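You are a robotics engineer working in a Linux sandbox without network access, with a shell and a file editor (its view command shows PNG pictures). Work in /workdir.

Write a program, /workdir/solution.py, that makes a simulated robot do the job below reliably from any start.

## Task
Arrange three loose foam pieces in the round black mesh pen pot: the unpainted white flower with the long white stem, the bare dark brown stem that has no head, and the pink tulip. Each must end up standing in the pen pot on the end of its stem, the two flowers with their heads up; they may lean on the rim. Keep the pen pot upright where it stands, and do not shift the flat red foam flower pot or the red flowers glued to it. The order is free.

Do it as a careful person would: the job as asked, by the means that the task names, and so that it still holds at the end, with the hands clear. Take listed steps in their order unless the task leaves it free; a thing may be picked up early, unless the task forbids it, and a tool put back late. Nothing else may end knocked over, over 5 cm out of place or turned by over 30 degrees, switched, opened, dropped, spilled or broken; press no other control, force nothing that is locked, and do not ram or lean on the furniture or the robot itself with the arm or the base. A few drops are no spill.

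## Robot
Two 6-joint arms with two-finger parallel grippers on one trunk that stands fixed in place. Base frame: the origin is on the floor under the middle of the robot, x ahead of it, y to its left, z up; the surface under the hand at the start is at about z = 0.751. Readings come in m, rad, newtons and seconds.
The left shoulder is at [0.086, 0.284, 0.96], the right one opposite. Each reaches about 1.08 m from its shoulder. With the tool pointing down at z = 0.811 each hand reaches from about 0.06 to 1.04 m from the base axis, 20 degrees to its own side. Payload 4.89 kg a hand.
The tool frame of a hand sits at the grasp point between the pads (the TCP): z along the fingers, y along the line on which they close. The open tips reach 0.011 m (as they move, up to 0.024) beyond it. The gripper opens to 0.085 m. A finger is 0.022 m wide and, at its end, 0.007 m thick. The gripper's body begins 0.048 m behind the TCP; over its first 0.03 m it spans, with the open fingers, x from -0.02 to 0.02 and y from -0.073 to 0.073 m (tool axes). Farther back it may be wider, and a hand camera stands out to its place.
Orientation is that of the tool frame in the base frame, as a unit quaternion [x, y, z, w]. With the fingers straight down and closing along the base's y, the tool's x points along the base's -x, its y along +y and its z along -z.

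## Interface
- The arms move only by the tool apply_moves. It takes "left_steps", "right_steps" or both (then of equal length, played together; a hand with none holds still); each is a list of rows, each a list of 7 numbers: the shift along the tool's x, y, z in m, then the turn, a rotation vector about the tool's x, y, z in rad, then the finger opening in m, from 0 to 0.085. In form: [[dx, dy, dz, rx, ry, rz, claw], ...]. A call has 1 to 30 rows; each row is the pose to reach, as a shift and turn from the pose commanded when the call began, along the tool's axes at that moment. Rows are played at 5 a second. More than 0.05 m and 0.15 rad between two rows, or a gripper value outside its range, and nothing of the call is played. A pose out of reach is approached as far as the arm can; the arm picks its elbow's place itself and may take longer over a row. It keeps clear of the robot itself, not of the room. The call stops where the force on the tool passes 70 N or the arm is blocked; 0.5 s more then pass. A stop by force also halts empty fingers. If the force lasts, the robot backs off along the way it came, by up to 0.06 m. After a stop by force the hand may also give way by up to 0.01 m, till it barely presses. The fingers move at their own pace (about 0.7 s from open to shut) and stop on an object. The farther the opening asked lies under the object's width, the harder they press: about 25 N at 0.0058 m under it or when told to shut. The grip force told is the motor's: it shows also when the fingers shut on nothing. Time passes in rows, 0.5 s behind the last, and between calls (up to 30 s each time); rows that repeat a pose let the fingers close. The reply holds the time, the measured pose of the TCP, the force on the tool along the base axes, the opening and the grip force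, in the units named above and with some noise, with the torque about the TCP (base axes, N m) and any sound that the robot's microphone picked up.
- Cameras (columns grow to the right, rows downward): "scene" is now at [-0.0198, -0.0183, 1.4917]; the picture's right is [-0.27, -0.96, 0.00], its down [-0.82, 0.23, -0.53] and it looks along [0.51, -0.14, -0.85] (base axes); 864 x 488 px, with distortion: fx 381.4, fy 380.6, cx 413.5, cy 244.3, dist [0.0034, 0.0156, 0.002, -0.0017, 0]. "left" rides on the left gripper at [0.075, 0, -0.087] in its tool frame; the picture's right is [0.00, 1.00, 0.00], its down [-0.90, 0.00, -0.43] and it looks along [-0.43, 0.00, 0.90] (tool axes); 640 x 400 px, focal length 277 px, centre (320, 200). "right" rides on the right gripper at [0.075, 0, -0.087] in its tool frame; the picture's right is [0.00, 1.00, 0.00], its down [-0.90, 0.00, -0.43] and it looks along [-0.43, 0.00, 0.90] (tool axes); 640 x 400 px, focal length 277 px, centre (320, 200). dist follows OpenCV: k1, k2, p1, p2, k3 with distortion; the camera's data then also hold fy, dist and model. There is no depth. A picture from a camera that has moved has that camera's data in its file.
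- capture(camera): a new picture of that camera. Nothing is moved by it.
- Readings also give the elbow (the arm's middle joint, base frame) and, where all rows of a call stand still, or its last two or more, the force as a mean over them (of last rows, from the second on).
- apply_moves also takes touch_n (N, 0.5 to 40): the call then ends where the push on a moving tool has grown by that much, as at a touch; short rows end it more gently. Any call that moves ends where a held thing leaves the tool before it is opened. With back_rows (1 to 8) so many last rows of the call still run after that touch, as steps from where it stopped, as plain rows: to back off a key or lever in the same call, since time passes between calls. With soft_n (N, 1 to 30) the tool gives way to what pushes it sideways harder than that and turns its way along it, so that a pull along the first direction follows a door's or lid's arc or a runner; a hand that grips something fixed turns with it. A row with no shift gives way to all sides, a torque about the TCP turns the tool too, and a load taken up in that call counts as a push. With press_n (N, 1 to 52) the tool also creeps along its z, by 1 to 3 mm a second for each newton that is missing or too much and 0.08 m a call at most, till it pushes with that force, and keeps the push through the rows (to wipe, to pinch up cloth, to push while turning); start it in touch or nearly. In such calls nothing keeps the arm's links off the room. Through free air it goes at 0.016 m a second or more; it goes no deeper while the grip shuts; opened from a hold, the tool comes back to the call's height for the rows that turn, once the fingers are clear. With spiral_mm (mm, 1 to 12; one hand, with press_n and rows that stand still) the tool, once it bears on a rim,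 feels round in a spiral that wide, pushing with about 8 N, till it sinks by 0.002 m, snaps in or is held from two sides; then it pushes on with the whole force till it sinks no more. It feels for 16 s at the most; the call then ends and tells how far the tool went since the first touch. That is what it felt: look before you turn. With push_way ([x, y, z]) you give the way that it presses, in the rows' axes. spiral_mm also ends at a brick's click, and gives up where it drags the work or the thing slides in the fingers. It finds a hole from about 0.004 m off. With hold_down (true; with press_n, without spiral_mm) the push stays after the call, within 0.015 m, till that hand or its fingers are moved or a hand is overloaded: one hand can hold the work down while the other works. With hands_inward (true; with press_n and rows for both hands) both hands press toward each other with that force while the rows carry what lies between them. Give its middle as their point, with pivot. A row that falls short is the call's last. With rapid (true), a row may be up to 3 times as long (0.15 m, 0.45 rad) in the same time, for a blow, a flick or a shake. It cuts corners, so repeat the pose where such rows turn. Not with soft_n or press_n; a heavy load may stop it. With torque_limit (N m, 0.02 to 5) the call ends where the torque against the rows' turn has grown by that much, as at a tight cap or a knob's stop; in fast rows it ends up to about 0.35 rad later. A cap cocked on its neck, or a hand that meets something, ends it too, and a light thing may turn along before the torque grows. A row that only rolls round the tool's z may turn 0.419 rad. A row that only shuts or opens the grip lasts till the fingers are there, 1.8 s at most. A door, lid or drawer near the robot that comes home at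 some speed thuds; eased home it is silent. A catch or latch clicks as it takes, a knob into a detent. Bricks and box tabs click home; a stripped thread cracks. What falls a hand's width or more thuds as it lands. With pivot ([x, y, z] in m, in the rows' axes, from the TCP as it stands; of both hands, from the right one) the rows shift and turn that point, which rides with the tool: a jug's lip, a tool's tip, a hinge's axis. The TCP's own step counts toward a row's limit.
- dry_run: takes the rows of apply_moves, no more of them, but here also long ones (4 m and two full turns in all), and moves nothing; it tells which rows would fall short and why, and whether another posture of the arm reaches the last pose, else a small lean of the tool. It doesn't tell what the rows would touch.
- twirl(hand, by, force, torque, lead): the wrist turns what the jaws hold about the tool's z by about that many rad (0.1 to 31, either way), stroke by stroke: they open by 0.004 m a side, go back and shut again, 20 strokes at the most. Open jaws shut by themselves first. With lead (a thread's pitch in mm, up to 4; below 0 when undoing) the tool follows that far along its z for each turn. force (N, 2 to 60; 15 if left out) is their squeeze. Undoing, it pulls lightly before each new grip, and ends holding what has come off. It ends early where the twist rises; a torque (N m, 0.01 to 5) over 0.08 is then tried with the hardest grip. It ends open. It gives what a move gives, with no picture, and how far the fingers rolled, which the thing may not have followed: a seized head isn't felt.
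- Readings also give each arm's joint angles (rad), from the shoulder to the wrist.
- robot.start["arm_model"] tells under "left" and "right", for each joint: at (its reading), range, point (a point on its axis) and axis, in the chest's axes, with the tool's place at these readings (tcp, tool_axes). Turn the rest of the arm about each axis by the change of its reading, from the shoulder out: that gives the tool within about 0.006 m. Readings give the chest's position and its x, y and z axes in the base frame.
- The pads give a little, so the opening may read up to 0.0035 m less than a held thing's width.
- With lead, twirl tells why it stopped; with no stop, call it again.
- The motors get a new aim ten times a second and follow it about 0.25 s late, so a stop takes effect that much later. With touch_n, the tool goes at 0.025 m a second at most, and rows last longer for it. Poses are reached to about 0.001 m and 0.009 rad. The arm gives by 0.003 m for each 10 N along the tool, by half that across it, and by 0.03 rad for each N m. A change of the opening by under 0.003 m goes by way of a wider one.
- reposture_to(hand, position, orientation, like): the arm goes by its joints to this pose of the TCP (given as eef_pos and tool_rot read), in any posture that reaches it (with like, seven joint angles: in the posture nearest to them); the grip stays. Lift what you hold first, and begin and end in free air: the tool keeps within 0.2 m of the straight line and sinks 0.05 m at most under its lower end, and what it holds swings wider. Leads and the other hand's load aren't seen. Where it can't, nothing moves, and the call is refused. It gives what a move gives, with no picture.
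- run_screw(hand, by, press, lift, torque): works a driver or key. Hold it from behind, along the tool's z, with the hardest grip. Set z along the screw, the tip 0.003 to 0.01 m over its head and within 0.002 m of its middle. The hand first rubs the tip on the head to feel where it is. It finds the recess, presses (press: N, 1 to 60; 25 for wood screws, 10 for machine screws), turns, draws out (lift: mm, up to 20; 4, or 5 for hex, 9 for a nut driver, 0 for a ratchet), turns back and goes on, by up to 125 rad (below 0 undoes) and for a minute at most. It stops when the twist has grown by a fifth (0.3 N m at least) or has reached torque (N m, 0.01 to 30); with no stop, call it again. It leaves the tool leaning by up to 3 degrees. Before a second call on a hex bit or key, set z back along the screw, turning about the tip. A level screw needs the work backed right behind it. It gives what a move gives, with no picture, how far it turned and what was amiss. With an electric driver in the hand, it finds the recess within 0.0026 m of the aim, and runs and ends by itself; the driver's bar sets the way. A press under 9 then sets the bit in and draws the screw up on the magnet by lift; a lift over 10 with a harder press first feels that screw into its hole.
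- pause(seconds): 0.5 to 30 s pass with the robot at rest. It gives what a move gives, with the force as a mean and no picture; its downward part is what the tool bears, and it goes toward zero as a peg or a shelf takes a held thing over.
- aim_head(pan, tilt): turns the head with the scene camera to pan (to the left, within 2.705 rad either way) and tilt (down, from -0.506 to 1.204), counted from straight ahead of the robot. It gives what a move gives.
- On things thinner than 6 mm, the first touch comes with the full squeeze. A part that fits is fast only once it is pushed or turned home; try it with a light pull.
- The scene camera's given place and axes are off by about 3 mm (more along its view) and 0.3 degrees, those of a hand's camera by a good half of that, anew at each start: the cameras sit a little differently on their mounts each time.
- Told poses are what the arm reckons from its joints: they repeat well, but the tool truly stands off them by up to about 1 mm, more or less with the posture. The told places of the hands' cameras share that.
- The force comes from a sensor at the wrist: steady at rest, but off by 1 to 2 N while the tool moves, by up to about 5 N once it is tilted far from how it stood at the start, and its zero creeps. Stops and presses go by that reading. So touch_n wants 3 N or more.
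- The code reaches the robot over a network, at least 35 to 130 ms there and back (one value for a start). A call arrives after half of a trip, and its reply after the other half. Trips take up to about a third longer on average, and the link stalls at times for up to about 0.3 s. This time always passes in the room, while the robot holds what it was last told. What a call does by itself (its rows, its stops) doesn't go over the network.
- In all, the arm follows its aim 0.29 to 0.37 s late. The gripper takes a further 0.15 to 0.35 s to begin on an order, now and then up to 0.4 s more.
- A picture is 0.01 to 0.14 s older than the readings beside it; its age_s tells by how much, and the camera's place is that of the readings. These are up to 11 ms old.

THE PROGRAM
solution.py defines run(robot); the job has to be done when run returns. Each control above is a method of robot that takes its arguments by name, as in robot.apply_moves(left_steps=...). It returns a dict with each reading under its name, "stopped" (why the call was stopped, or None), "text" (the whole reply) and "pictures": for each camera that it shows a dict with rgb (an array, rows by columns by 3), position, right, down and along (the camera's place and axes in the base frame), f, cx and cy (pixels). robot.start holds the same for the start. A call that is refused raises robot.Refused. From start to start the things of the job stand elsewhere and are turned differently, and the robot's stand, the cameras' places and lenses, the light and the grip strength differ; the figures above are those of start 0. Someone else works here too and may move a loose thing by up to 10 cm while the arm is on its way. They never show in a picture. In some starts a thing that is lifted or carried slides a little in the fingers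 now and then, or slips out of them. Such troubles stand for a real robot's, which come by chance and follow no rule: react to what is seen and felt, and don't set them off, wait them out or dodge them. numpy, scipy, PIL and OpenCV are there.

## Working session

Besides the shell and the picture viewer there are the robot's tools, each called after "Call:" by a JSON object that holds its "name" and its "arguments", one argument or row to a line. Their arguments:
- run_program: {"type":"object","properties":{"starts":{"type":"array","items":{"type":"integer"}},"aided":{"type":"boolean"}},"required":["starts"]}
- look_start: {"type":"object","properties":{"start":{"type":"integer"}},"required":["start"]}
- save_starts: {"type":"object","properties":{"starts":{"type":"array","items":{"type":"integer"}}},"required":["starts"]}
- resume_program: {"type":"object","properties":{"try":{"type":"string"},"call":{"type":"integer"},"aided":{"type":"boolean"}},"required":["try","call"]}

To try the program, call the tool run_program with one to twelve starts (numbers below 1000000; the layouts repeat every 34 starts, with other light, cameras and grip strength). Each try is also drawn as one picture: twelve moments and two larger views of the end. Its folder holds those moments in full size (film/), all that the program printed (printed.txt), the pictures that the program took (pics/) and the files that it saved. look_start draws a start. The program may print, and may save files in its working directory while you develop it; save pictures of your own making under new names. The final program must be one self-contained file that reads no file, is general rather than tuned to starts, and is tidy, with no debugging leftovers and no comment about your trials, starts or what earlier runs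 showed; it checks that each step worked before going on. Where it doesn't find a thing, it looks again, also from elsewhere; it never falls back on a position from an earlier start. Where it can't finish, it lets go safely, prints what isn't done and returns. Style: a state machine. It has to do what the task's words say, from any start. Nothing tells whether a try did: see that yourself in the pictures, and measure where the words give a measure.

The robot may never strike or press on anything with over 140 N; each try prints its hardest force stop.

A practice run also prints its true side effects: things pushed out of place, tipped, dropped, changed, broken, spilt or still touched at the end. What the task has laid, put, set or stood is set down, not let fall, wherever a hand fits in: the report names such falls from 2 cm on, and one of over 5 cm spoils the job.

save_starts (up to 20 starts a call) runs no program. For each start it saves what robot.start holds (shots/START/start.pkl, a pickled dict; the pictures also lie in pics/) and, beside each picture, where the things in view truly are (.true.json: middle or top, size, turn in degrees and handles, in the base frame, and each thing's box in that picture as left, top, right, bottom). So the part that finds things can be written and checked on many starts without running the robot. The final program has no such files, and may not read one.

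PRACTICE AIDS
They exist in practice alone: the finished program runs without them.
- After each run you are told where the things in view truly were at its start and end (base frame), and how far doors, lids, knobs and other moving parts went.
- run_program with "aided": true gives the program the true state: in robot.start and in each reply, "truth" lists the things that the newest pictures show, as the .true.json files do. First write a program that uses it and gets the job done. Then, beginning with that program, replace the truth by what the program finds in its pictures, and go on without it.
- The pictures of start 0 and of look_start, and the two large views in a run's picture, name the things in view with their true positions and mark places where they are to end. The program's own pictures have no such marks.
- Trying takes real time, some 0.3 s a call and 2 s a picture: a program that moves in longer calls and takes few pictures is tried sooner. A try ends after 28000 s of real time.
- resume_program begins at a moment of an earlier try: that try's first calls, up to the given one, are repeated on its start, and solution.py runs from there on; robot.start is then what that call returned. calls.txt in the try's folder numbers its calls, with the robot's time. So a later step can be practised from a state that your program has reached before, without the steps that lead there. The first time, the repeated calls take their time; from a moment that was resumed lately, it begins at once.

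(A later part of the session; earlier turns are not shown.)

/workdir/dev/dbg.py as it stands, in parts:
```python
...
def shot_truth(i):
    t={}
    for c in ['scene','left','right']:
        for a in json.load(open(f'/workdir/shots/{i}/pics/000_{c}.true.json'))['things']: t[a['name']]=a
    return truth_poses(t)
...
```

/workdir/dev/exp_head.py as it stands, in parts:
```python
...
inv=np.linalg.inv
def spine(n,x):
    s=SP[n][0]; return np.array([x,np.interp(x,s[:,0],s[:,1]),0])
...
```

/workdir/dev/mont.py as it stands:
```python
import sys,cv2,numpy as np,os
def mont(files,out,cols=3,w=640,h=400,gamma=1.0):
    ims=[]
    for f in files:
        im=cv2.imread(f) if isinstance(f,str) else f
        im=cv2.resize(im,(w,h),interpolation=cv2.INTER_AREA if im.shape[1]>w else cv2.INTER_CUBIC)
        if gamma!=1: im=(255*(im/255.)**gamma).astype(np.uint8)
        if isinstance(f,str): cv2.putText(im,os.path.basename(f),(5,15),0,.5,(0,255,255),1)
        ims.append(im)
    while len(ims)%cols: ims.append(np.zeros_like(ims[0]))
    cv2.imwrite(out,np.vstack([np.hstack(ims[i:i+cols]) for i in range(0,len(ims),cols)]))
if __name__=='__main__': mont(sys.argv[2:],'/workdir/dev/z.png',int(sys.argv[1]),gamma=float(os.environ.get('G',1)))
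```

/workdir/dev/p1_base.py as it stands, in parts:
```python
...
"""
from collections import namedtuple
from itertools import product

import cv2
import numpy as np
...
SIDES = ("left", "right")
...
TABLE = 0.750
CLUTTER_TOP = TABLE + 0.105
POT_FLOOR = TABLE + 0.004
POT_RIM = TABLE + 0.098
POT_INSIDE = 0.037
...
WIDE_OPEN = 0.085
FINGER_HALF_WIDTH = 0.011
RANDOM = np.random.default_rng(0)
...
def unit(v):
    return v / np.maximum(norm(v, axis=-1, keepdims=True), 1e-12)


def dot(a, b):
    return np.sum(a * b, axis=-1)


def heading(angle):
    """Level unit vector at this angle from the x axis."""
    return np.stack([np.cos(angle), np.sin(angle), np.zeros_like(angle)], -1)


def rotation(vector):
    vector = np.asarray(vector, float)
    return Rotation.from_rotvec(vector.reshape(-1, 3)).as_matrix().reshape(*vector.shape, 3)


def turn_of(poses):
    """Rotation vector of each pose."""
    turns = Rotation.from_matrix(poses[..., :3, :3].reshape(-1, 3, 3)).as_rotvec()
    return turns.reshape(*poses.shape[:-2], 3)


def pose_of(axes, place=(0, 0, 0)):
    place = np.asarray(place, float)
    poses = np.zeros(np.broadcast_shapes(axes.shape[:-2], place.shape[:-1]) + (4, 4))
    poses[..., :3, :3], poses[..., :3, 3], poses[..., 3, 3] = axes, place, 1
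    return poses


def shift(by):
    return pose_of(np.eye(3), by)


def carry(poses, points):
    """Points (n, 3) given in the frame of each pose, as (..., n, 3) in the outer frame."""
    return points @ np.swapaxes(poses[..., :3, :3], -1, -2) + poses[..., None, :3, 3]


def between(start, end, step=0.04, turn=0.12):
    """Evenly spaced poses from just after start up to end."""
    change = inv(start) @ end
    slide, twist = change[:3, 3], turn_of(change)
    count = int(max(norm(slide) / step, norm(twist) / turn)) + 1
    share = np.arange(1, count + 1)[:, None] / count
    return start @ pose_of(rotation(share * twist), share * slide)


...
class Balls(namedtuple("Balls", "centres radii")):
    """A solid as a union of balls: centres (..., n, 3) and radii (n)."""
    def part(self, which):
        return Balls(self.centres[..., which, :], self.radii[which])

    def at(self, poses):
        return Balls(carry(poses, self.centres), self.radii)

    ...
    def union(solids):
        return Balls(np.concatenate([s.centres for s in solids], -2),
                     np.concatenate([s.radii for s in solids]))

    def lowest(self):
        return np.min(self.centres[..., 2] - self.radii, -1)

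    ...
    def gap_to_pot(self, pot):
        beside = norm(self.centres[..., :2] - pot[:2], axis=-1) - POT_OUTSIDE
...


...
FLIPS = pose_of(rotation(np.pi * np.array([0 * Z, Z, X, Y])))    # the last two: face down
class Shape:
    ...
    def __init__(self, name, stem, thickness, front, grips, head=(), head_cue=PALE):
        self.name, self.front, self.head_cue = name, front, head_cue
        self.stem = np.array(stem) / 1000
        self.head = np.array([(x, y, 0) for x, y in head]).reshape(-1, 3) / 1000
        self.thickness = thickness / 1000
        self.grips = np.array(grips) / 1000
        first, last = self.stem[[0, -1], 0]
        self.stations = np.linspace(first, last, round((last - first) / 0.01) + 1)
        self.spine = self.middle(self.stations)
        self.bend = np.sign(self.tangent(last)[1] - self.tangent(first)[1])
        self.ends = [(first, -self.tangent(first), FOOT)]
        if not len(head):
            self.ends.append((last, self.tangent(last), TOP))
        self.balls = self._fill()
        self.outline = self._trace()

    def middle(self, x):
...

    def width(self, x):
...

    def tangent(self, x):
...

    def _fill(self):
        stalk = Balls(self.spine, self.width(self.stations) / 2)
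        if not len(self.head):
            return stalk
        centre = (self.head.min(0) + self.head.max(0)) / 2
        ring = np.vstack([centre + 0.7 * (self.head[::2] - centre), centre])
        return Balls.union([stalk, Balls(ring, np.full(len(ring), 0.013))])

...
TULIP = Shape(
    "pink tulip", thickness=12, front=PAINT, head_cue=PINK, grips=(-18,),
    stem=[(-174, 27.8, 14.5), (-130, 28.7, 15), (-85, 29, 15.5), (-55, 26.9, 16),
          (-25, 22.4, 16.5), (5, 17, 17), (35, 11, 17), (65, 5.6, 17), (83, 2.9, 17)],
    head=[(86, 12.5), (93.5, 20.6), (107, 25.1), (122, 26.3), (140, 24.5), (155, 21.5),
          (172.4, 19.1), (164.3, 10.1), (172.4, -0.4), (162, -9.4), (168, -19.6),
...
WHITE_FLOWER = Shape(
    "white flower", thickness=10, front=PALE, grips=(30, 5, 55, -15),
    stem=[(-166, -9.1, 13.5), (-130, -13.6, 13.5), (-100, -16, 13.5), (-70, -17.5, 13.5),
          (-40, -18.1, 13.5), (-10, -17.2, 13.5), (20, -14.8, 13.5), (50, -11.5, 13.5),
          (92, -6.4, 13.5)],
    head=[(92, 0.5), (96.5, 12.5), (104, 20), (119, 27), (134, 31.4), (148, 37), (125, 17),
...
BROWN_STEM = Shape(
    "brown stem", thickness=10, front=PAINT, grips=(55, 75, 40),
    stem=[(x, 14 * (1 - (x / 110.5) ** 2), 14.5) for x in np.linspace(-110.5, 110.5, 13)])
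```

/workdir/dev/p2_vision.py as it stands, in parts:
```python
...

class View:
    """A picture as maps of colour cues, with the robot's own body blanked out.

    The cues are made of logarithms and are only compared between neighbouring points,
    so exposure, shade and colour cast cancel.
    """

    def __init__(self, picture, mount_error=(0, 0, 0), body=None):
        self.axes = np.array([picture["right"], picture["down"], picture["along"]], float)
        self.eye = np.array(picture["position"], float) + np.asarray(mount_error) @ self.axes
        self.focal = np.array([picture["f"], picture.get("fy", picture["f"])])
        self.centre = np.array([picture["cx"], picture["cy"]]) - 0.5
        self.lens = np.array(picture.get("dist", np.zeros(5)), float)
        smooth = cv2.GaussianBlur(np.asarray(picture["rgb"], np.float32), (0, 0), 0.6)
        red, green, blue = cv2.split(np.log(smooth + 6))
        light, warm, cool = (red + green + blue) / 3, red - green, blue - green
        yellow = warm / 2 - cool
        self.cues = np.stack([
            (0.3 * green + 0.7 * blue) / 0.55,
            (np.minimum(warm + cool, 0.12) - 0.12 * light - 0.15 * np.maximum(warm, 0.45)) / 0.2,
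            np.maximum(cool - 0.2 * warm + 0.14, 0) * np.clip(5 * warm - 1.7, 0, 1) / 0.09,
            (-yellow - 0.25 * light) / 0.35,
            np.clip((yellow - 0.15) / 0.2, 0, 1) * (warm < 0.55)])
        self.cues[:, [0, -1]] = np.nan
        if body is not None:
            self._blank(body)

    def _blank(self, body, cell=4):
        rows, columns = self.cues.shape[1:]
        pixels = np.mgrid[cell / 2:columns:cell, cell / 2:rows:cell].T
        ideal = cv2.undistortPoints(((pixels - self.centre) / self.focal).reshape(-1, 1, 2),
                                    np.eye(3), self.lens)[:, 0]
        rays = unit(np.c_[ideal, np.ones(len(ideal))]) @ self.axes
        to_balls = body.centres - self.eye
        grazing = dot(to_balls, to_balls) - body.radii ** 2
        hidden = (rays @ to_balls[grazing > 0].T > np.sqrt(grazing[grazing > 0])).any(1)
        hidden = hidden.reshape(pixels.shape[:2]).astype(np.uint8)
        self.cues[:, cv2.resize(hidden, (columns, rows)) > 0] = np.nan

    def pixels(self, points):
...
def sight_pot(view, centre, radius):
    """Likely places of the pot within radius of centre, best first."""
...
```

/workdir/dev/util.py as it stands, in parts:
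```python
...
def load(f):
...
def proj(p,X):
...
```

View /workdir/dev/z.png

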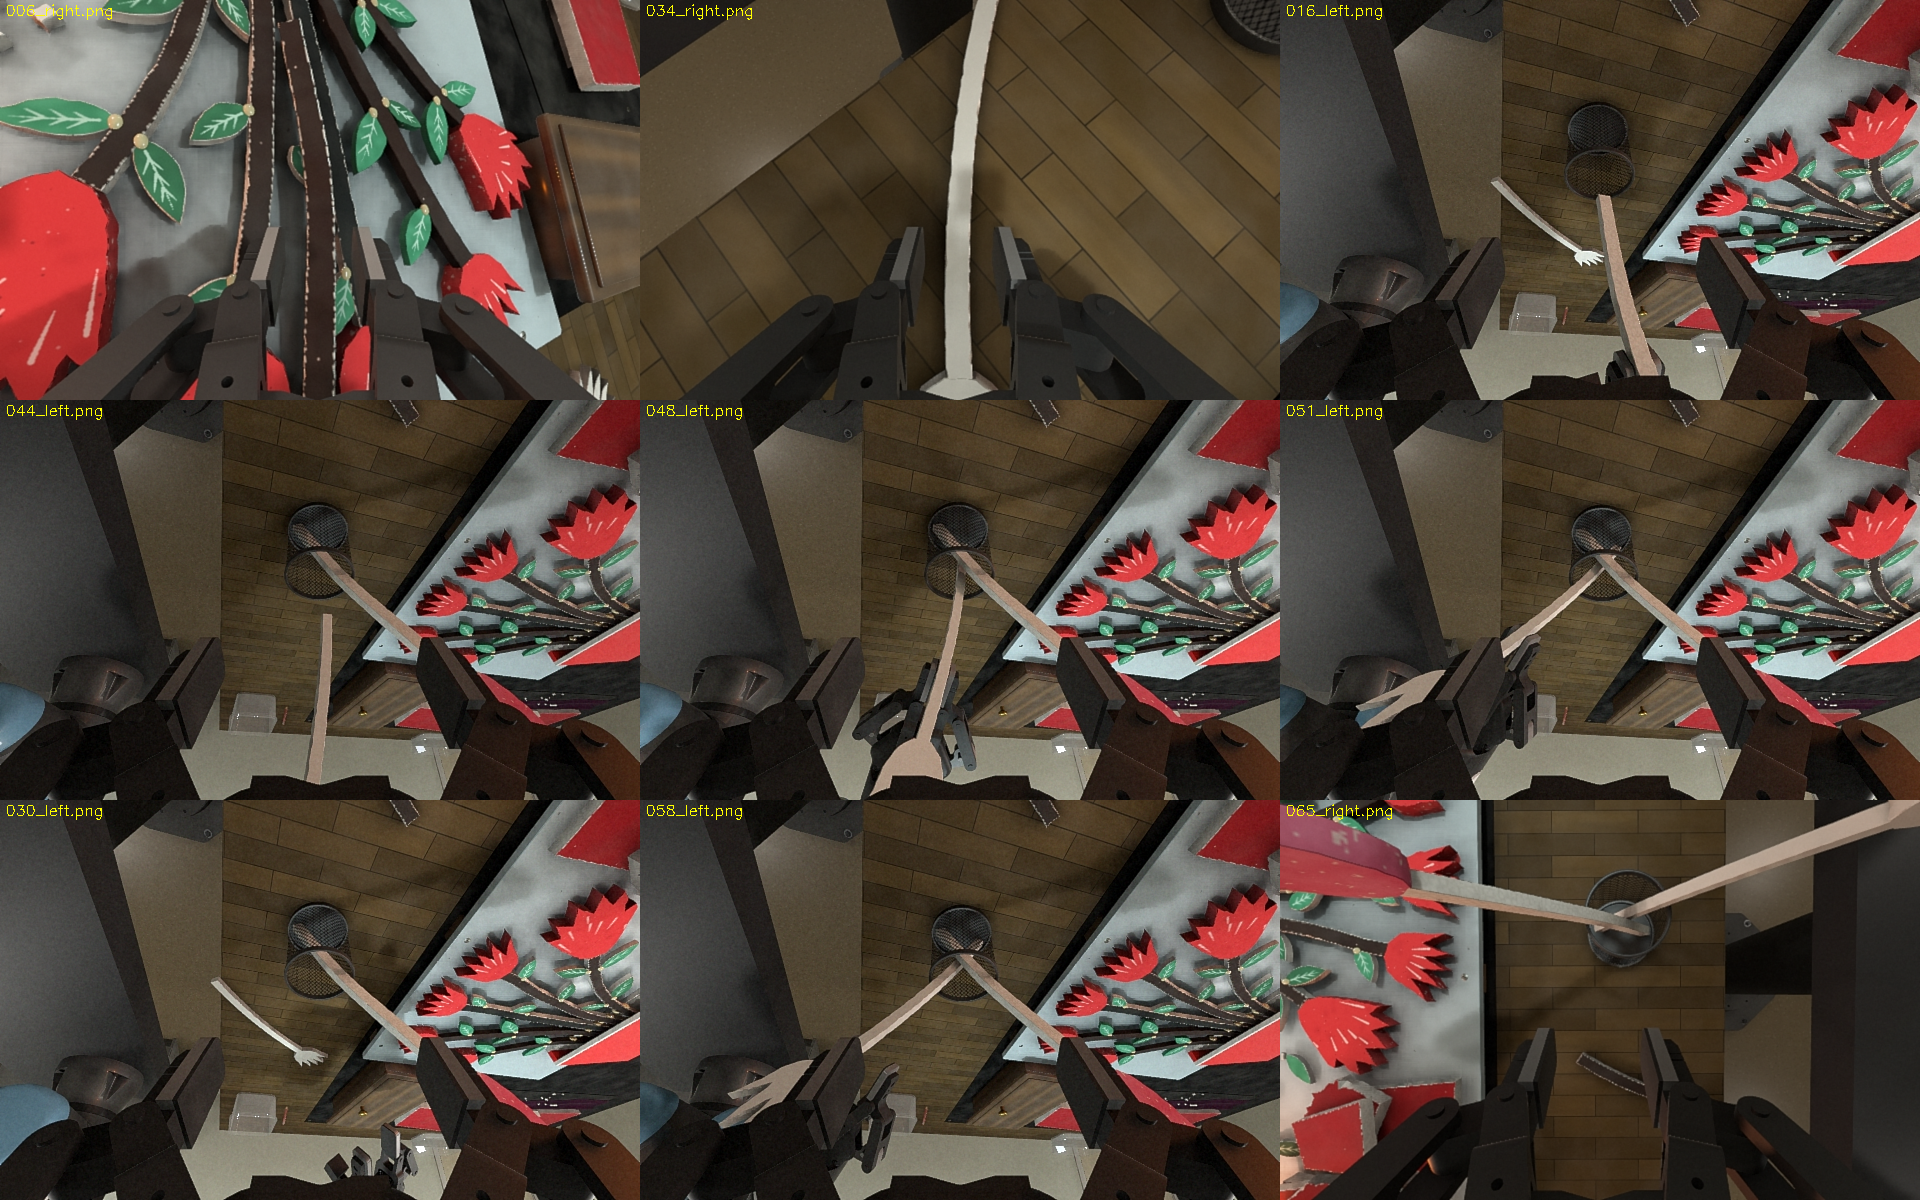

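```bash
cd /workdir/dev; python3 - <<'E'
s=open('p2_vision.py').read()
s=s.replace('''        self.cues = np.stack([''','''        rosy = np.clip(5 * warm - 1.7, 0, 1) * np.clip((light - 3.5) / 0.6, 0, 1)
        self.cues = np.stack([''')
s=s.replace("np.maximum(cool - 0.2 * warm + 0.14, 0) * np.clip(5 * warm - 1.7, 0, 1) / 0.09,","rosy * np.clip(cool - 0.2 * warm + 0.14, 0, 0.35) / 0.09,")
open('p2_vision.py','w').write(s)
s=open('p1_base.py').read()
s=s.replace("turn=0.12","turn=0.11")
s=s.replace("""        self.bend = np.sign(self.tangent(last)[1] - self.tangent(first)[1])
""","""        self.symmetries = FLIPS[:1] if len(head) else FLIPS[[0, 3]]
""")
s=s.replace("""    def _fill(self):""",'''    def stance(self):
        """The pose with the foot at the origin, the lower stem upright and its bend toward x."""
        up = unit(self.spine[11] - self.spine[0])
        across = unit(np.cross(up, self.spine[-1] - self.spine[0]))
        return inv(pose_of(np.c_[np.cross(across, up), across, up], self.spine[0]))

    def _fill(self):''')
s=s.replace("grips=(-18,)","grips=(-18, 10)").replace("grips=(30, 5, 55, -15)","grips=(30, 55, 0)").replace("grips=(55, 75, 40)","grips=(60, 80)")
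s=s.replace("from collections import namedtuple\n","from collections import namedtuple\nfrom dataclasses import dataclass, field\nfrom enum import Enum, auto\n")
open('p1_base.py','w').write(s)
E
cat > p3_arms.py <<'E'
# -------------------------------------------------------------------------- arms

HAND_CAMERA = pose_of(rotation(-0.444 * Y) @ rotation(np.pi / 2 * Z), (0.075, 0, -0.087))
JOINT_LIMITS = np.array([(-1.9, 1.7), (-0.75, 1.5), (0.35, 2.68), (-1.0, 4.6), (0.35, 2.79),
                         (-2.96, 2.96)])
MAST = Balls(np.linspace((-0.08, 0, 0.8), (-0.06, 0, 1.5), 8), np.full(8, 0.1))


class Setback(Exception):
    """A step did not work; the message says how."""


def fingertip(opening):
    """How far the fingers reach beyond the TCP."""
    return np.sqrt(0.057 ** 2 - (opening / 2 - 0.005) ** 2) - 0.033


def hand_balls(opening):
    """The gripper and its camera in the tool frame."""
    half, tip = opening / 2, fingertip(opening)
    finger = [(x, half + 0.0035, tip - back, 0.006)
              for x, back in product((-0.006, 0.006), (0.005, 0.017, 0.029))]
    finger += [(0, half + 0.013, tip - 0.045, 0.015), (0, half / 2 + 0.03, -0.042, 0.02),
               (0, 0.047, -0.07, 0.023)]
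    balls = np.array([(x, side * y, z, radius) for x, y, z, radius in finger for side in (1, -1)]
                     + [(0, 0, -0.09, 0.04), (0, 0, -0.13, 0.045), (0, 0, -0.175, 0.045),
                        (0.08, 0, -0.098, 0.032), (0.055, 0, -0.13, 0.025)])
    return Balls(balls[:, :3], balls[:, 3])


class Arm:
    """One arm: its kinematics, its latest readings and its motions."""

    SHOULDER, FOREARM, WRIST = slice(0, 10), slice(10, 18), slice(18, 21)
    RADII = np.array([0.08] * 3 + [0.088] + [0.062] * 5 + [0.088]
                     + [0.07] + [0.05] * 6 + [0.056] + [0.05, 0.064, 0.064])

    def __init__(self, robot, side):
        self.robot, self.side = robot, side
        self.mirror = np.array([1, 1 if side == "right" else -1, 1])
        model = robot.start["arm_model"][side]
        points, hinge = np.array(model["point"]), np.array(model["axis"][1])
        in_plane = points - np.outer(points @ hinge, hinge)
        self.base = (points[0] + robot.start["chest position"]) * self.mirror
        self.upper, self.fore = norm(in_plane[3] - in_plane[0]), norm(in_plane[4] - in_plane[3])
        self.offset = abs((points[5] - points[0]) @ hinge)
        self.knuckle, self.hand = norm(points[6] - points[5]), norm(model["tcp"] - points[6])
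        self.rest = self.chain(np.array([-0.85, 0.0, 1.8, 1.8, np.pi / 2, 0.0]))[0]
        self.claw = WIDE_OPEN
        self.load = None
        self._note(robot.start)

    def _note(self, reply):
        self.tool = pose_of(Rotation.from_quat(reply[f"{self.side}_tool_rot"]).as_matrix(),
                            reply[f"{self.side}_eef_pos"])
        self.opening = reply[f"{self.side}_opening"]
        self.squeeze = reply[f"{self.side}_finger_force"]

    def joints(self, tools):
        """Joint angles, elbow up, for each tool pose; a pose out of reach breaks a limit."""
        x, z, place = (tools[..., :3, column] * self.mirror for column in (0, 2, 3))
        wrist = place - self.hand * z - self.base
        swing = np.arctan2(wrist[..., 1], wrist[..., 0]) - np.arcsin(
            np.minimum(self.offset / norm(wrist[..., :2], axis=-1), 1))
        ahead, inward = heading(swing), heading(swing + np.pi / 2)
        link = unit(np.cross(z, inward))
        end = wrist - self.knuckle * link
        out, up = dot(end, ahead), end[..., 2]
        elbow = np.arccos(np.clip((out ** 2 + up ** 2 - self.upper ** 2 - self.fore ** 2)
                                  / (2 * self.upper * self.fore), -1, 1))
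        lift = np.arctan2(out, up) - np.arctan2(self.fore * np.sin(elbow),
                                                self.upper + self.fore * np.cos(elbow))
        pitch = (lift + elbow + np.arctan2(link[..., 2], dot(link, ahead)) + 1.3) % (2 * np.pi) - 1.3
        yaw = np.arccos(np.clip(dot(z, inward), -1, 1))
        roll = np.arctan2(-dot(x, np.cross(z, link)), -dot(x, link))
        return np.stack([swing, lift, elbow, pitch, yaw, roll], -1)

    def chain(self, joints):
        """The tool pose and the arm's links for each set of joint angles."""
        swing, lift, elbow, pitch, yaw, roll = np.moveaxis(joints[..., None], -2, 0)
        ahead, inward = heading(swing[..., 0]), heading(swing[..., 0] + np.pi / 2)
        upper, fore, link = (ahead * np.sin(angle) + Z * np.cos(angle)
                             for angle in (lift, lift + elbow, lift + elbow - pitch + np.pi / 2))
        z = np.cross(inward, link) * np.sin(yaw) + inward * np.cos(yaw)
        x = -link * np.cos(roll) - np.cross(z, link) * np.sin(roll)
        base, aside = self.base + 0 * ahead, self.offset * inward
        bend = base + self.upper * upper
        end = bend + self.fore * fore
        wrist = end + aside + self.knuckle * link
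        centres = np.stack([*np.linspace(base - 0.12 * Z, base, 3),
                            *np.linspace(base + aside, bend + aside, 7), *np.linspace(bend, end, 8),
                            end + aside / 2, end + aside, wrist], -2)
        x, z, place = (v * self.mirror for v in (x, z, wrist + self.hand * z))
        return (pose_of(np.stack([x, np.cross(z, x), z], -1), place),
                Balls(centres * self.mirror, self.RADII))

    def body(self, tool=None):
        tool = self.tool if tool is None else tool
        return Balls.union([self.chain(self.joints(tool))[1], hand_balls(self.opening).at(tool)])

    def _play(self, rows, **guard):
        reply = self.robot.apply_moves(**{f"{self.side}_steps": np.asarray(rows).tolist()}, **guard)
        self._note(reply)
        return reply["stopped"]

    def follow(self, path, tolerance=0.008, **guard):
        """Move through a finely spaced path, and check that its end was reached."""
        while len(path):
            steps = inv(self.tool) @ path[:30]
            turns = turn_of(steps)
            count = max(np.cumprod(norm(turns, axis=1) < 2.3).sum(), 1)
            stopped = self._play(np.c_[steps[:, :3, 3], turns, [self.claw] * len(steps)][:count], **guard)
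            if self.load is not None and not self.holds():
                raise Setback("it slipped out of the fingers")
            miss = inv(self.tool) @ path[count - 1]
            if norm(miss[:3, 3]) > tolerance or norm(turn_of(miss)) > 0.06:
                raise Setback(f"the {self.side} arm stopped short ({stopped or 'held up'})")
            path = path[count:]

    def set_fingers(self, opening):
        self.claw = float(opening)
        self._play([[0, 0, 0, 0, 0, 0, self.claw]] * 3)

    def holds(self):
        return self.squeeze > 2 and self.opening > 0.006


E
cat > p4_plan.py <<'E'
# ---------------------------------------------------------------------- planning

FREE_AIR = CLUTTER_TOP + 0.015      # hands and loads travel above this height
PICK_PLAY = 0.014                   # how much wider than the stem the fingers come down
RELEASE_OPENING = 0.036
GRIP_STYLES = [(0.6, False), (0.45, False), (0.75, False), (0.3, False),    # (tilt, camera
               (0.4, True), (0.25, True), (0.1, False), (0.1, True)]        # toward the top)

Pick = namedtuple("Pick", "arm grip station symmetry")
Stand = namedtuple("Stand", "score hover deep leaning")


@dataclass(eq=False)
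class Piece:
    shape: Shape
    pose: np.ndarray = None
    standing: bool = False
    handled: bool = False
    setbacks: int = 0
    false_leads: list = field(default_factory=list)

    def balls(self):
        return self.shape.balls.at(self.pose)


def grip_on(shape, station, face, tilt, turned):
    """The tool pose in the shape's frame that pinches the stem with the fingertips.

    The fingers slant toward the foot, so they point downward once the piece is upright.
    """
    along, normal = shape.tangent(station), face * Z
    z = -normal * np.cos(tilt) - along * np.sin(tilt)
    x = normal * np.sin(tilt) - along * np.cos(tilt)
    corner = shape.middle(station) - (shape.thickness / 2 - 0.0015) * normal
    place = corner - fingertip(shape.width(station)) * z + FINGER_HALF_WIDTH * x
    return pose_of(np.c_[x, np.cross(z, x), z], place) @ FLIPS[int(turned)]


def pick_tools(piece, grip):
    """Tool poses for a pick: in free air, just short of the piece, on it, and lifted."""
    on = piece.pose @ grip
    normal = -np.sign(grip[2, 2]) * piece.pose[:3, 2]
    near = shift(0.03 * normal) @ on
    high = shift(0.03 * normal + max(FREE_AIR + 0.015 - near[2, 3], 0) * Z) @ near
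    lifted = shift(max(FREE_AIR + 0.01 - piece.balls().lowest(), 0.02) * Z) @ on
    return np.array([high, near, on, lifted])


def backed_off(tools):
    return shift(0.01 * Z) @ tools @ shift(-0.07 * Z)


def stands_in(pot, shape, others, count=900, keep=110):
    """Random ways to lower a shape upright into the pot and lean it on the rim."""
    radius = shape.width(shape.stations[10]) / 2
    reach = POT_INSIDE - radius - 0.003
    way, twist = RANDOM.uniform(-np.pi, np.pi, count), RANDOM.normal(0, 0.4, count)
    lane = RANDOM.uniform(-0.92, 0.92, count) * reach
    half = np.sqrt(reach ** 2 - lane ** 2)
    entry = half * RANDOM.uniform(-0.6, 0.2, count)
    lean = np.arctan2(2 * half, POT_RIM - POT_FLOOR)

    def poses(along, height, tilt):
        foot = np.stack([along, lane, np.full(count, height - TABLE)], -1)
        turn = rotation(np.outer(tilt, Y)) @ rotation(np.outer(twist, Z))
        return pose_of(rotation(np.outer(way, Z)), pot) @ pose_of(turn, foot) @ shape.stance()

    descent = [poses(entry, height, 0 * lean) for height in np.linspace(POT_RIM + 0.035, POT_FLOOR + 0.018, 4)]
    halfway = poses((entry - half) / 2, POT_FLOOR + 0.012, lean / 2)
    leaning = poses(-half, POT_FLOOR + 0.006, lean)
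    gap = POT_INSIDE - radius - np.hypot(entry, lane)
    for step in (*descent, halfway, leaning):
        gap = np.minimum(gap, shape.balls.at(step).gap(others))
    score = np.minimum(gap, 0.006) + 0.02 * lean - 0.002 * np.abs(twist)
    chosen = [index for index in np.argsort(-score)[:keep] if gap[index] > -0.004]
    return Stand(score[chosen], descent[0][chosen], descent[-1][chosen], leaning[chosen])


class World:
    """What is known of the table and the arms, and the motions that it leaves room for."""

    def __init__(self, robot):
        self.arms = [Arm(robot, side) for side in SIDES]
        self.pieces = [Piece(shape) for shape in (TULIP, WHITE_FLOWER, BROWN_STEM)]
        self.pot = None

    def other(self, arm):
        return self.arms[arm is self.arms[0]]

    def nearer_arm(self, place):
        return self.arms[int(place[1] < 0)]

    def things(self, but=None):
        known = [piece.balls() for piece in self.pieces if piece.pose is not None and piece is not but]
        return Balls.union(known + [MAST])

    def room(self, arm, tools, opening, floor, margin, load=None, but=None, reserved=()):
        """For each tool pose, the least clearance beyond the margins; below zero is too tight."""
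        joints = arm.joints(tools)
        room = 0.1 * np.minimum(joints - JOINT_LIMITS[:, 0], JOINT_LIMITS[:, 1] - joints).min(-1)
        near = room > -0.02
        links, hand = arm.chain(joints[near])[1], hand_balls(opening)
        hand = (hand if load is None else Balls.union([hand, load])).at(tools[near])
        shoulder, forearm, wrist = (links.part(part) for part in (Arm.SHOULDER, Arm.FOREARM, Arm.WRIST))
        outer, other, things = Balls.union([forearm, wrist]), self.other(arm), self.things(but)
        robot = [MAST, other.body(), *reserved] + ([other.load.at(other.tool)] if other.load else [])
        gaps = [room[near], hand.lowest() - floor, outer.lowest() - FREE_AIR,
                Balls.union([links, hand]).gap(Balls.union(robot)) - 0.04,
                hand.gap(Balls.union([shoulder, forearm])) - 0.01, wrist.gap(shoulder) - 0.015,
                hand.gap(things) - margin, outer.gap(things) - 0.025]
        if self.pot is not None:
            gaps.append(hand.gap_to_pot(self.pot) - margin)
        room[near] = np.min(gaps, 0)
        return room

    def room_to_travel(self, arm, tools, reserved=()):
        return self.room(arm, tools, arm.opening, FREE_AIR, 0.02, arm.load, reserved=reserved)

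    def route(self, arm, goal):
        """A clear path to the goal: straight if that will do, else ever more arched."""
        ends = np.array([arm.tool, goal])
        (first, last), (here, there) = arm.joints(ends), ends[:, :3, 3]
        tight = np.minimum(self.room_to_travel(arm, ends), 0) - 0.002
        share = (1 - np.cos(np.linspace(0, np.pi, 60)))[:, None] / 2
        arch = np.abs(np.sin(np.pi * share))
        for attempt in range(400):
            wild = min(attempt / 100, 1)
            pace = share ** np.exp(RANDOM.normal(0, 0.5 * wild, 6))
            tools = arm.chain(first + pace * (last - first) + arch * RANDOM.normal(0, 0.4 * wild, 6))[0]
            swung = RANDOM.uniform(0, wild ** 2)
            detour = wild * (RANDOM.normal(0, 0.08, 3) + RANDOM.uniform(0, 0.25) * Z)
            tools[:, :3, 3] = (swung * tools[:, :3, 3] + (1 - swung) * (here + share * (there - here))
                               + arch ** 0.7 * detour)
            steps = inv(tools[:-1]) @ tools[1:]
            rows = np.maximum(norm(steps[:, :3, 3], axis=1) / 0.04, norm(turn_of(steps), axis=1) / 0.11)
            gone = np.r_[0, np.cumsum(rows)]
            needed = np.minimum(tight[0] + 0.004 * gone, tight[1] + 0.004 * (gone[-1] - gone))
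            smooth = np.abs(np.diff(arm.joints(tools), axis=0)).max() < 0.5
            if smooth and (self.room_to_travel(arm, tools) >= np.minimum(needed, 0)).all():
                marks = np.linspace(0, gone[-1], int(gone[-1]) + 2)[1:]
                index, rest = np.divmod(np.interp(marks, gone, np.arange(60)) - 1e-9, 1)
                index, rest = index.astype(int), rest[:, None]
                return tools[index] @ pose_of(rotation(rest * turn_of(steps[index])),
                                              rest * steps[index, :3, 3])
        raise Setback(f"the {arm.side} arm has no clear way")

    def viewpoints(self, arm, points, axis, elevations, distances, reserved=()):
        """Two tool poses whose camera shows the points from different sides of the axis."""
        count, target = 2500, (points.min(0) + points.max(0)) / 2
        around, roll = RANDOM.uniform(-np.pi, np.pi, (2, count))
        elevation, distance = RANDOM.uniform(*elevations, count), RANDOM.uniform(*distances, count)
        gaze = (rotation(np.outer(around, Z)) @ rotation(np.outer(elevation + np.pi / 2, Y))
                @ rotation(np.outer(roll, Z)))
        cameras = pose_of(gaze @ rotation(-0.2 * X), target - distance[:, None] * gaze[:, :, 2])
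        cameras = cameras[self.room_to_travel(arm, cameras @ inv(HAND_CAMERA), reserved) > 0.008][:500]
        if len(cameras) < 2:
            raise Setback(f"the {arm.side} hand has no room to look")
        tools, eyes = cameras @ inv(HAND_CAMERA), cameras[:, :3, 3]
        rays = unit(carry(inv(cameras), points))
        shown = (np.abs(rays[..., :2]) < rays[..., 2:] * (1.05, 0.65)).all(-1)
        shown &= ~blocked(rays, hand_balls(arm.opening).at(inv(HAND_CAMERA)))
        shown &= ~blocked(rays, self.other(arm).body().at(inv(cameras)))
        merit = shown.mean(1) - 0.8 * norm(eyes - target, axis=1)
        sides, joints = unit(np.cross(eyes - target, axis)), arm.joints(tools)
        pairs = merit[:, None] + merit + np.minimum(np.abs(np.cross(sides, axis) @ sides.T), 0.85)
        pairs -= 0.06 * (np.abs(joints - arm.joints(arm.tool)).max(1)[:, None]
                         + np.abs(joints[:, None] - joints).max(2))
        return tools[list(np.unravel_index(np.argmax(pairs), pairs.shape))]

    def best_stand(self, arm, piece, stands, grip, start):
        """The stand that suits this arm and grip best, coming from start; or None."""
        if not len(stands.score):
            return None
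        tools = np.array([stands.hover, stands.deep, stands.leaning]) @ grip
        tools = np.concatenate([tools, backed_off(tools[2:])])
        joints = arm.joints(tools)
        room = self.room(arm, tools, RELEASE_OPENING, POT_RIM - 0.008, 0.004, but=piece).min(0)
        room[np.abs(np.diff(joints, axis=0)).max((0, 2)) > 1.5] = -1
        score = stands.score + 0.3 * np.minimum(room, 0.015)
        score -= 0.001 * np.abs(joints[0] - arm.joints(start)).max(1)
        best = np.argmax(np.where(room > 0, score, -np.inf))
        return Stand(score[best], *(poses[best] for poses in stands[1:])) if room[best] > 0 else None

    def plan_stand(self, piece, pick):
        """Where in the pot the piece goes, as it now sits in the fingers."""
        for keep in (110, 400):
            score, *poses = stands_in(self.pot, piece.shape, self.things(but=piece), keep=keep)
            stands = Stand(score, *(poses @ pick.symmetry))
            stand = self.best_stand(pick.arm, piece, stands, pick.grip, pick.arm.tool)
            if stand:
                return stand
        raise Setback("there is no way into the pot with this grip")

    def plan_pick(self, piece):
        """The hand and grip that best serve both to take the piece up and to stand it."""
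        shape, options = piece.shape, []
        for arm, symmetry, face, (place, station), (rank, style) in product(
                self.arms, shape.symmetries, (1, -1), enumerate(shape.grips), enumerate(GRIP_STYLES)):
            grip = symmetry @ grip_on(shape, station, face, *style)
            tools = pick_tools(piece, grip)
            room = self.room(arm, tools, shape.width(station) + PICK_PLAY, TABLE - 0.02, 0.008, but=piece).min()
            if room > 0 and np.ptp(arm.joints(tools), axis=0).max() < 1.5:
                stretch = norm(backed_off(tools[2])[:3, 3] - arm.base * arm.mirror)
                merit = 0.3 * min(room, 0.015) - 0.001 * (rank + 2 * place) - 0.01 * stretch
                merit += RANDOM.normal(0, 0.001 * piece.setbacks)
                options.append((merit, Pick(arm, grip, station, symmetry), tools[3]))
        stands = stands_in(self.pot, shape, self.things(but=piece))
        best, best_total = None, -np.inf
        for merit, pick, lifted in sorted(options, key=lambda option: -option[0]):
            if merit + stands.score.max(initial=0) + 0.003 < best_total:
                break
            stand = self.best_stand(pick.arm, piece, stands, pick.symmetry @ pick.grip, lifted)
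            if stand and merit + stand.score > best_total:
                best, best_total = pick, merit + stand.score
        if best is None:
            raise Setback("no grip serves both to take it and to stand it")
        return best


E
python3 - <<'E'
s=open('/workdir/dev/p2_vision.py').read()
s=s.replace('''        to_balls = body.centres - self.eye
        grazing = dot(to_balls, to_balls) - body.radii ** 2
        hidden = (rays @ to_balls[grazing > 0].T > np.sqrt(grazing[grazing > 0])).any(1)
        hidden = hidden.reshape(pixels.shape[:2]).astype(np.uint8)
''','''        hidden = blocked(rays, body.at(shift(-self.eye))).reshape(pixels.shape[:2]).astype(np.uint8)
''')
s=s.replace('''class View:''','''def blocked(rays, body):
    """Which unit rays from the origin meet the body; balls round the origin do not count."""
    grazing = dot(body.centres, body.centres) - body.radii ** 2
    grazing = np.sqrt(np.where(grazing > 0, grazing, np.inf))
    return (rays @ np.swapaxes(body.centres, -1, -2) > grazing[..., None, :]).any(-1)


class View:''')
open('/workdir/dev/p2_vision.py','w').write(s)
E
cat > t7.py <<'E'
from dbg import *
class R: start=pickle.load(open('../shots/0/start.pkl','rb'))
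w=World(R)
for a in w.arms:
    q=a.joints(a.tool);print(q,R.start[a.side+'_joint angles'],np.abs(a.chain(q)[0]-a.tool).max(),a.rest[:3,3],a.upper,a.fore,a.offset,a.knuckle,a.hand)
L,Rr=w.arms
Rr.tool=Rr.chain(np.array([0.592,0.649,1.223,2.122,2.274,-2.573]))[0];print(Rr.tool[:3,3])
print(Rr.chain(np.array([0.173, 0.417, 2.028, 2.079, 0.515, -1.281]))[0][:3,3],'[0.4679 0.0011 0.9002]')
print(L.chain(np.array([0.223, -0.34, 2.262, 2.147, 1.223, -1.042]))[0][:3,3],'[0.3776 0.126  1.0265]')
pots={}
for i in range(34):
    T=shot_truth(i)
    pots[i]=T['pot'] if T['pot'] is not None else sight_pot(View(load(f'../shots/{i}/pics/000_scene.png')),[.5,0],.45)[0]
pickle.dump(pots,open('pots.pkl','wb'))
E
python3 t7.py
cat > t8.py <<'E'
from dbg import *
pots=pickle.load(open('pots.pkl','rb'))
rg=np.random.default_rng(int(sys.argv[1]))
jit=float(sys.argv[2])
def go(w,a,g,tag):
    t=time.time();p=w.route(a,g);st=inv(np.r_[a.tool[None],p[:-1]])@p
    assert norm(st[:,:3,3],axis=1).max()<.045 and norm(turn_of(st),axis=1).max()<.12 and np.abs(p[-1]-g).max()<1e-4
    a.tool=p[-1];t=time.time()-t
    return f' {tag}{len(p)}'+(f'({t:.1f}s)' if t>.7 else '')
for i in range(int(sys.argv[1])%2,34,2):
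    class R: start=pickle.load(open(f'../shots/{i}/start.pkl','rb'))
    w=World(R);T=shot_truth(i);w.pot=pots[i]+np.r_[rg.normal(0,jit/2,2),0]
    for p in w.pieces:p.pose=shift(np.r_[rg.normal(0,jit,2),0])@T[p.shape]@pose_of(rotation(Z*rg.normal(0,jit*10)*(p.shape is not TULIP)))
    print(i,'pot',w.pot[:2],''.join(go(w,a,a.rest,'park') for a in w.arms))
    for p in w.pieces:
        s='   '+p.shape.name[:5];t0=time.time()
        try:
            a=w.nearer_arm(p.pose[:3,3])
            for v in w.viewpoints(a,p.balls().centres[::2],p.pose[:3,0],(.95,1.4),(.24,.34)): s+=go(w,a,v,'v')
            t=time.time();k=w.plan_pick(p);s+=f' {k.arm.side} tilt {np.arccos(abs(k.grip[2,2])):.2f} A{int((k.symmetry@k.grip)[0,0]>0)} st {k.station} {time.time()-t:.1f}s'
            if k.arm is not a:s+=go(w,a,a.rest,'PARK')
            a=k.arm;o=w.other(a);tl=pick_tools(p,k.grip);a.opening=.03;s+=go(w,a,tl[0],'appr')
            a.tool=tl[3];a.opening=.015;a.load=p.shape.balls.at(inv(k.grip));p.pose=None
            st=w.plan_stand(p,k);s+=go(w,a,st.hover@k.grip,'carry')
            z=a.tool[:3,2];s+=f' score {st.score*1000:.1f} handaz {np.degrees(np.arctan2(-z[1],-z[0])):.0f}'
            res=[a.body(x) for x in(st.deep@k.grip,st.leaning@k.grip,backed_off(st.leaning@k.grip))]+[p.shape.balls.at(st.leaning)]
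            pts=np.r_[carry(st.hover@k.symmetry,p.shape.spine[:12:2]),[w.pot,w.pot+.05*Z,w.pot+.1*Z]]
            vs=w.viewpoints(o,pts,Z,(.5,1.0),(.25,.42),res)
            for v in vs: s+=go(w,o,v,'o')
            e=(vs@HAND_CAMERA)[:,:3,3]-w.pot-.12*Z;s+=f' az {np.degrees(np.arctan2(e[:,1],e[:,0])).round()} d {norm(e,axis=1).round(2)}'
            st=w.plan_stand(p,k);s+=go(w,a,st.hover@k.grip,'align')
            a.load=None;a.opening=.036;p.pose=st.leaning;a.tool=backed_off(st.leaning@k.grip);s+=go(w,a,a.rest,'park');a.opening=.085
            for v in w.viewpoints(o,p.balls().centres[::2],Z,(.8,1.25),(.3,.45)): s+=go(w,o,v,'v')
            s+=go(w,o,o.rest,'park')
        except Setback as e:
            s+=' FAIL '+str(e)
            for a in w.arms:a.tool=a.rest;a.load=None
        print(s,f'{time.time()-t0:.1f}s',flush=True)
E
export OMP_NUM_THREADS=1 OPENBLAS_NUM_THREADS=1; timeout 550 python3 t8.py 0 0 > a.txt 2>&1 & timeout 550 python3 t8.py 1 0 > b.txt 2>&1; wait; cat a.txt; grep -B3 -E "FAIL|Error" b.txt
```

```text
[-0.187  0.279  1.935  2.214  1.571 -0.187] [-0.188, 0.251, 0.0, 1.681, 1.932, 1.571, -0.188] 5.078814209699278e-16 [0.506 0.725 1.154] 0.42499478139221575 0.39195989506525847 0.13397455 0.141453914756715 0.142
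[0.249 0.051 1.902 1.953 1.571 0.249] [0.25, 0.087, 0.0, 1.599, 1.688, 1.571, 0.25] 2.5945611992340835e-16 [ 0.506 -0.725  1.154] 0.4250193033894542 0.392068947160631 0.13404006999999998 0.1414181742209961 0.14210003518648404
[0.696 0.059 1.112]
[ 0.538 -0.075  0.932] [0.4679 0.0011 0.9002]
[0.404 0.155 1.127] [0.3776 0.126  1.0265]
0 pot [0.358 0.102]  park10 park15
   pink  v20 v13 FAIL no grip serves both to take it and to stand it 0.3s
   white v11 v16 FAIL no grip serves both to take it and to stand it 0.2s
   brown v9 v12 FAIL no grip serves both to take it and to stand it 0.2s
2 pot [0.497 0.22 ]  park13 park15
   pink  v24 v11 FAIL no grip serves both to take it and to stand it 0.2s
   white v16 v10 FAIL no grip serves both to take it and to stand it 0.3s
   brown v14 v16 FAIL no grip serves both to take it and to stand it 0.3s
4 pot [0.457 0.089]  park13 park14
   pink  v18 v10 right tilt 0.25 A1 st 0.01 0.2s appr11 carry18 score 18.6 handaz -34 o16 o15 az [ 138. -164.] d [0.26 0.25] align2 park22 v8 v9 park14 1.0s
   white v12 v16 FAIL no grip serves both to take it and to stand it 0.3s
   brown v14 v10 FAIL no grip serves both to take it and to stand it 0.3s
6 pot [0.425 0.083]  park12 park12
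   pink  v20 v11 right tilt 0.25 A1 st 0.01 0.2s appr20 carry17 score 18.7 handaz -22 o15 o8 az [ 132. -170.] d [0.29 0.29] align3 park22 v8 v8 park13 0.8s
   white v15 v14 FAIL no grip serves both to take it and to stand it 0.2s
   brown v13 v24 FAIL no grip serves both to take it and to stand it 0.5s
8 pot [0.311 0.057]  park9 park16
   pink  v19 v13 FAIL no grip serves both to take it and to stand it 0.2s
   white v11 v11 FAIL no grip serves both to take it and to stand it 0.2s
   brown v12 v11 FAIL no grip serves both to take it and to stand it 0.3s
10 pot [0.529 0.068]  park14 park12
   pink  v17 v11 right tilt 0.25 A1 st 0.01 0.2s appr11 carry18 score 18.6 handaz -34 o15 o9 az [117. 175.] d [0.25 0.25] align1 park22 v11 v10 park16 0.7s
   white v12 v9 FAIL no grip serves both to take it and to stand it 0.2s
   brown v15 v18 FAIL no grip serves both to take it and to stand it 0.3s
12 pot [0.325 0.093]  park15 park9
   pink  v20 v11 right tilt 0.25 A1 st 0.01 0.2s appr20 carry17 score 18.7 handaz -23 o13 o39 az [ 102. -166.] d [0.39 0.25] align1 park23 v4 v7 park13 1.2s
   white v9 v11 FAIL no grip serves both to take it and to stand it 0.2s
   brown v30 v17 FAIL no grip serves both to take it and to stand it 0.5s
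14 pot [0.408 0.161]  park12 park16
   pink  v20 v11 right tilt 0.25 A1 st 0.01 0.2s appr18 carry17 score 18.7 handaz -24 o14 o20 az [  83. -157.] d [0.31 0.26] align2 park24 v8 v6 park13 0.9s
   white v11 v10 FAIL no grip serves both to take it and to stand it 0.2s
   brown v15 v12 FAIL no grip serves both to take it and to stand it 0.2s
16 pot [0.448 0.129]  park8 park18
   pink  v22 v12 FAIL no grip serves both to take it and to stand it 0.2s
   white v17 v12 FAIL no grip serves both to take it and to stand it 0.3s
   brown v9 v10 FAIL no grip serves both to take it and to stand it 0.2s
18 pot [0.332 0.04 ]  park14 park12
   pink  v16 v11 right tilt 0.25 A1 st 0.01 0.2s appr12 carry17 score 18.9 handaz -29 o15 o11 az [108. 168.] d [0.34 0.25] align3 park22 v7 v4 park18 1.0s
   white v12 v10 FAIL no grip serves both to take it and to stand it 0.2s
   brown v13 v11 FAIL no grip serves both to take it and to stand it 0.3s
20 pot [0.435 0.204]  park9 park15
   pink  v18 v10 right tilt 0.30 A0 st 0.01 0.2s appr18 carry17 score 15.6 handaz -31 o11 o36 az [ 115. -150.] d [0.29 0.26] align1 park28 v15 v5 park13 1.1s
   white v12 v10 FAIL no grip serves both to take it and to stand it 0.3s
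   brown v10 v11 FAIL no grip serves both to take it and to stand it 0.3s
22 pot [0.514 0.221]  park11 park15
   pink  v18 v10 FAIL no grip serves both to take it and to stand it 0.3s
   white v11 v13 FAIL no grip serves both to take it and to stand it 0.3s
   brown v11 v10 FAIL no grip serves both to take it and to stand it 0.3s
24 pot [0.575 0.149]  park12 park13
   pink  v19 v10 FAIL no grip serves both to take it and to stand it 0.2s
   white v13 v11 FAIL no grip serves both to take it and to stand it 0.3s
   brown v13 v12 FAIL no grip serves both to take it and to stand it 0.3s
26 pot [0.381 0.064]  park10 park16
   pink  v17 v10 right tilt 0.30 A0 st 0.01 0.2s appr38 carry17 score 18.8 handaz -24 o15 o10 az [ 121. -172.] d [0.32 0.25] align1 park28 v12 v8 park14 1.0s
   white v12 v11 FAIL no grip serves both to take it and to stand it 0.2s
   brown v9 v13 FAIL no grip serves both to take it and to stand it 0.3s
28 pot [0.524 0.108]  park10 park17
   pink  v21 v11 right tilt 0.25 A1 st -0.018 0.2s appr13 carry17 score 17.9 handaz -25 o15 o9 az [ 124. -179.] d [0.34 0.26] align1 park23 v7 v9 park12 0.9s
   white v21 v11 FAIL no grip serves both to take it and to stand it 0.3s
   brown v7 v11 FAIL no grip serves both to take it and to stand it 0.3s
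30 pot [0.444 0.122]  park9 park16
   pink  v18 v12 right tilt 0.30 A0 st 0.01 0.2s appr11 carry19 score 17.9 handaz -38 o14 o10 az [117. 176.] d [0.25 0.26] align1 park27 v6 v8 park12 0.8s
   white v19 v10 FAIL no grip serves both to take it and to stand it 0.3s
   brown v8 v10 FAIL no grip serves both to take it and to stand it 0.2s
32 pot [0.341 0.114]  park12 park13
   pink  v18 v11 right tilt 0.30 A0 st 0.01 0.2s appr17 carry18 score 18.0 handaz -34 o17 o12 az [ 106. -170.] d [0.33 0.26] align1 park28 v9 v4 park12 0.8s
   white v11 v11 FAIL no grip serves both to take it and to stand it 0.2s
   brown v13 v10 FAIL no grip serves both to take it and to stand it 0.2s
1 pot [0.414 0.008]  park13 park14
   pink  v20 v13 FAIL no grip serves both to take it and to stand it 0.3s
   white v14 v10 FAIL no grip serves both to take it and to stand it 0.2s
   brown v12 v11 FAIL no grip serves both to take it and to stand it 0.2s
3 pot [0.445 0.111]  park13 park14
   pink  v22 v11 FAIL no grip serves both to take it and to stand it 0.2s
   white v17 v10 FAIL no grip serves both to take it and to stand it 0.2s
   brown v12 v11 FAIL no grip serves both to take it and to stand it 0.3s
5 pot [0.509 0.066]  park13 park13
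   pink  v22 v11 right tilt 0.25 A1 st 0.01 0.2s appr14 carry18 score 18.6 handaz -34 o14 o10 az [118. 177.] d [0.28 0.25] align1 park22 v11 v7 park16 1.0s
   white v15 v10 FAIL no grip serves both to take it and to stand it 0.2s
   brown v14 v11 FAIL no grip serves both to take it and to stand it 0.3s
7 pot [0.279 0.072]  park15 park12
   pink  v18 v18 right tilt 0.30 A0 st 0.01 0.1s appr17 carry15 score 18.6 handaz 6 o12 o30 az [ 80. 170.] d [0.4  0.28] align2 park32 v7 v6 park19 1.1s
   white v13 v9 FAIL no grip serves both to take it and to stand it 0.3s
   brown v11 v8 FAIL no grip serves both to take it and to stand it 0.2s
9 pot [0.346 0.032]  park13 park13
   pink  v15 v13 right tilt 0.25 A1 st 0.01 0.2s appr15 carry17 score 18.7 handaz -31 o19 o13 az [ 138. -145.] d [0.25 0.26] align2 park20 v5 v6 park17 0.9s
   white v13 v14 FAIL no grip serves both to take it and to stand it 0.3s
   brown v14 v16 FAIL no grip serves both to take it and to stand it 0.4s
11 pot [ 0.369 -0.084]  park15 park11
   pink  v19 v13 right tilt 0.25 A1 st 0.01 0.2s appr21 carry18 score 18.8 handaz -43 o22 o11 az [114. 173.] d [0.26 0.26] align1 park18 v8 v9 park17 1.0s
   white v11 v10 FAIL no grip serves both to take it and to stand it 0.2s
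   brown v15 v10 FAIL no grip serves both to take it and to stand it 0.3s
13 pot [ 0.31  -0.005]  park16 park10
   pink  v16 v12 right tilt 0.25 A1 st 0.01 0.2s appr12 carry16 score 18.7 handaz -8 o14 o22 az [ 82. 163.] d [0.37 0.25] align2 park21 v8 v6 park19 0.9s
   white v11 v12 FAIL no grip serves both to take it and to stand it 0.3s
   brown v12 v11 FAIL no grip serves both to take it and to stand it 0.3s
15 pot [0.403 0.085]  park11 park14
   pink  v23 v11 FAIL no grip serves both to take it and to stand it 0.2s
   white v15 v10 FAIL no grip serves both to take it and to stand it 0.2s
   brown v13 v9 FAIL no grip serves both to take it and to stand it 0.2s
17 pot [0.406 0.049]  park12 park15
   pink  v17 v10 FAIL no grip serves both to take it and to stand it 0.2s
   white v15 v10 FAIL no grip serves both to take it and to stand it 0.2s
   brown v10 v12 FAIL no grip serves both to take it and to stand it 0.3s
19 pot [0.431 0.145]  park9 park16
   pink  v17 v11 FAIL no grip serves both to take it and to stand it 0.2s
   white v13 v12 FAIL no grip serves both to take it and to stand it 0.3s
   brown v11 v16 FAIL no grip serves both to take it and to stand it 0.2s
21 pot [ 0.46  -0.147]  park18 park9
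   pink  v16 v13 right tilt 0.25 A1 st 0.01 0.2s appr19 carry19 score 18.7 handaz -56 o20 o10 az [109. 174.] d [0.26 0.28] align1 park16 v3 v7 park19 0.7s
   white v11 v11 FAIL no grip serves both to take it and to stand it 0.2s
   brown v14 v11 FAIL no grip serves both to take it and to stand it 0.3s
23 pot [ 0.381 -0.001]  park13 park14
   pink  v15 v12 right tilt 0.25 A1 st 0.01 0.2s appr11 carry16 score 18.6 handaz -8 o34 o8 az [ 99. 158.] d [0.32 0.27] align1 park21 v6 v11 park41 0.9s
   white v17 v10 FAIL no grip serves both to take it and to stand it 0.2s
   brown v9 v12 FAIL no grip serves both to take it and to stand it 0.3s
25 pot [0.501 0.1  ]  park14 park13
   pink  v24 v10 right tilt 0.25 A1 st 0.01 0.2s appr19 carry17 score 18.3 handaz -32 o14 o8 az [ 135. -167.] d [0.28 0.25] align2 park22 v6 v6 park16 0.7s
   white v16 v10 FAIL no grip serves both to take it and to stand it 0.2s
   brown v12 v22 FAIL no grip serves both to take it and to stand it 0.3s
27 pot [0.293 0.125]  park10 park17
   pink  v17 v11 FAIL no grip serves both to take it and to stand it 0.2s
   white v16 v24 FAIL no grip serves both to take it and to stand it 0.3s
   brown v10 v12 FAIL no grip serves both to take it and to stand it 0.2s
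29 pot [0.465 0.178]  park10 park17
   pink  v18 v12 FAIL no grip serves both to take it and to stand it 0.3s
   white v14 v14 FAIL no grip serves both to take it and to stand it 0.2s
   brown v22 v11 FAIL no grip serves both to take it and to stand it 0.2s
31 pot [0.283 0.015]  park9 park16
   pink  v16 v11 right tilt 0.30 A0 st 0.01 0.1s appr40 carry17 score 18.7 handaz -14 o15 o26 az [ 73. 150.] d [0.33 0.26] align2 park29 v5 v6 park20 1.1s
   white v18 v13 FAIL no grip serves both to take it and to stand it 0.2s
   brown v11 v12 FAIL no grip serves both to take it and to stand it 0.2s
33 pot [ 0.446 -0.044]  park17 park11
   pink  v19 v12 right tilt 0.25 A1 st 0.01 0.2s appr19 carry19 score 18.7 handaz -45 o17 o10 az [106. 169.] d [0.27 0.26] align9 park20 v11 v5 park18 0.8s
   white v21 v11 FAIL no grip serves both to take it and to stand it 0.3s
   brown v14 v18 FAIL no grip serves both to take it and to stand it 0.4s
```

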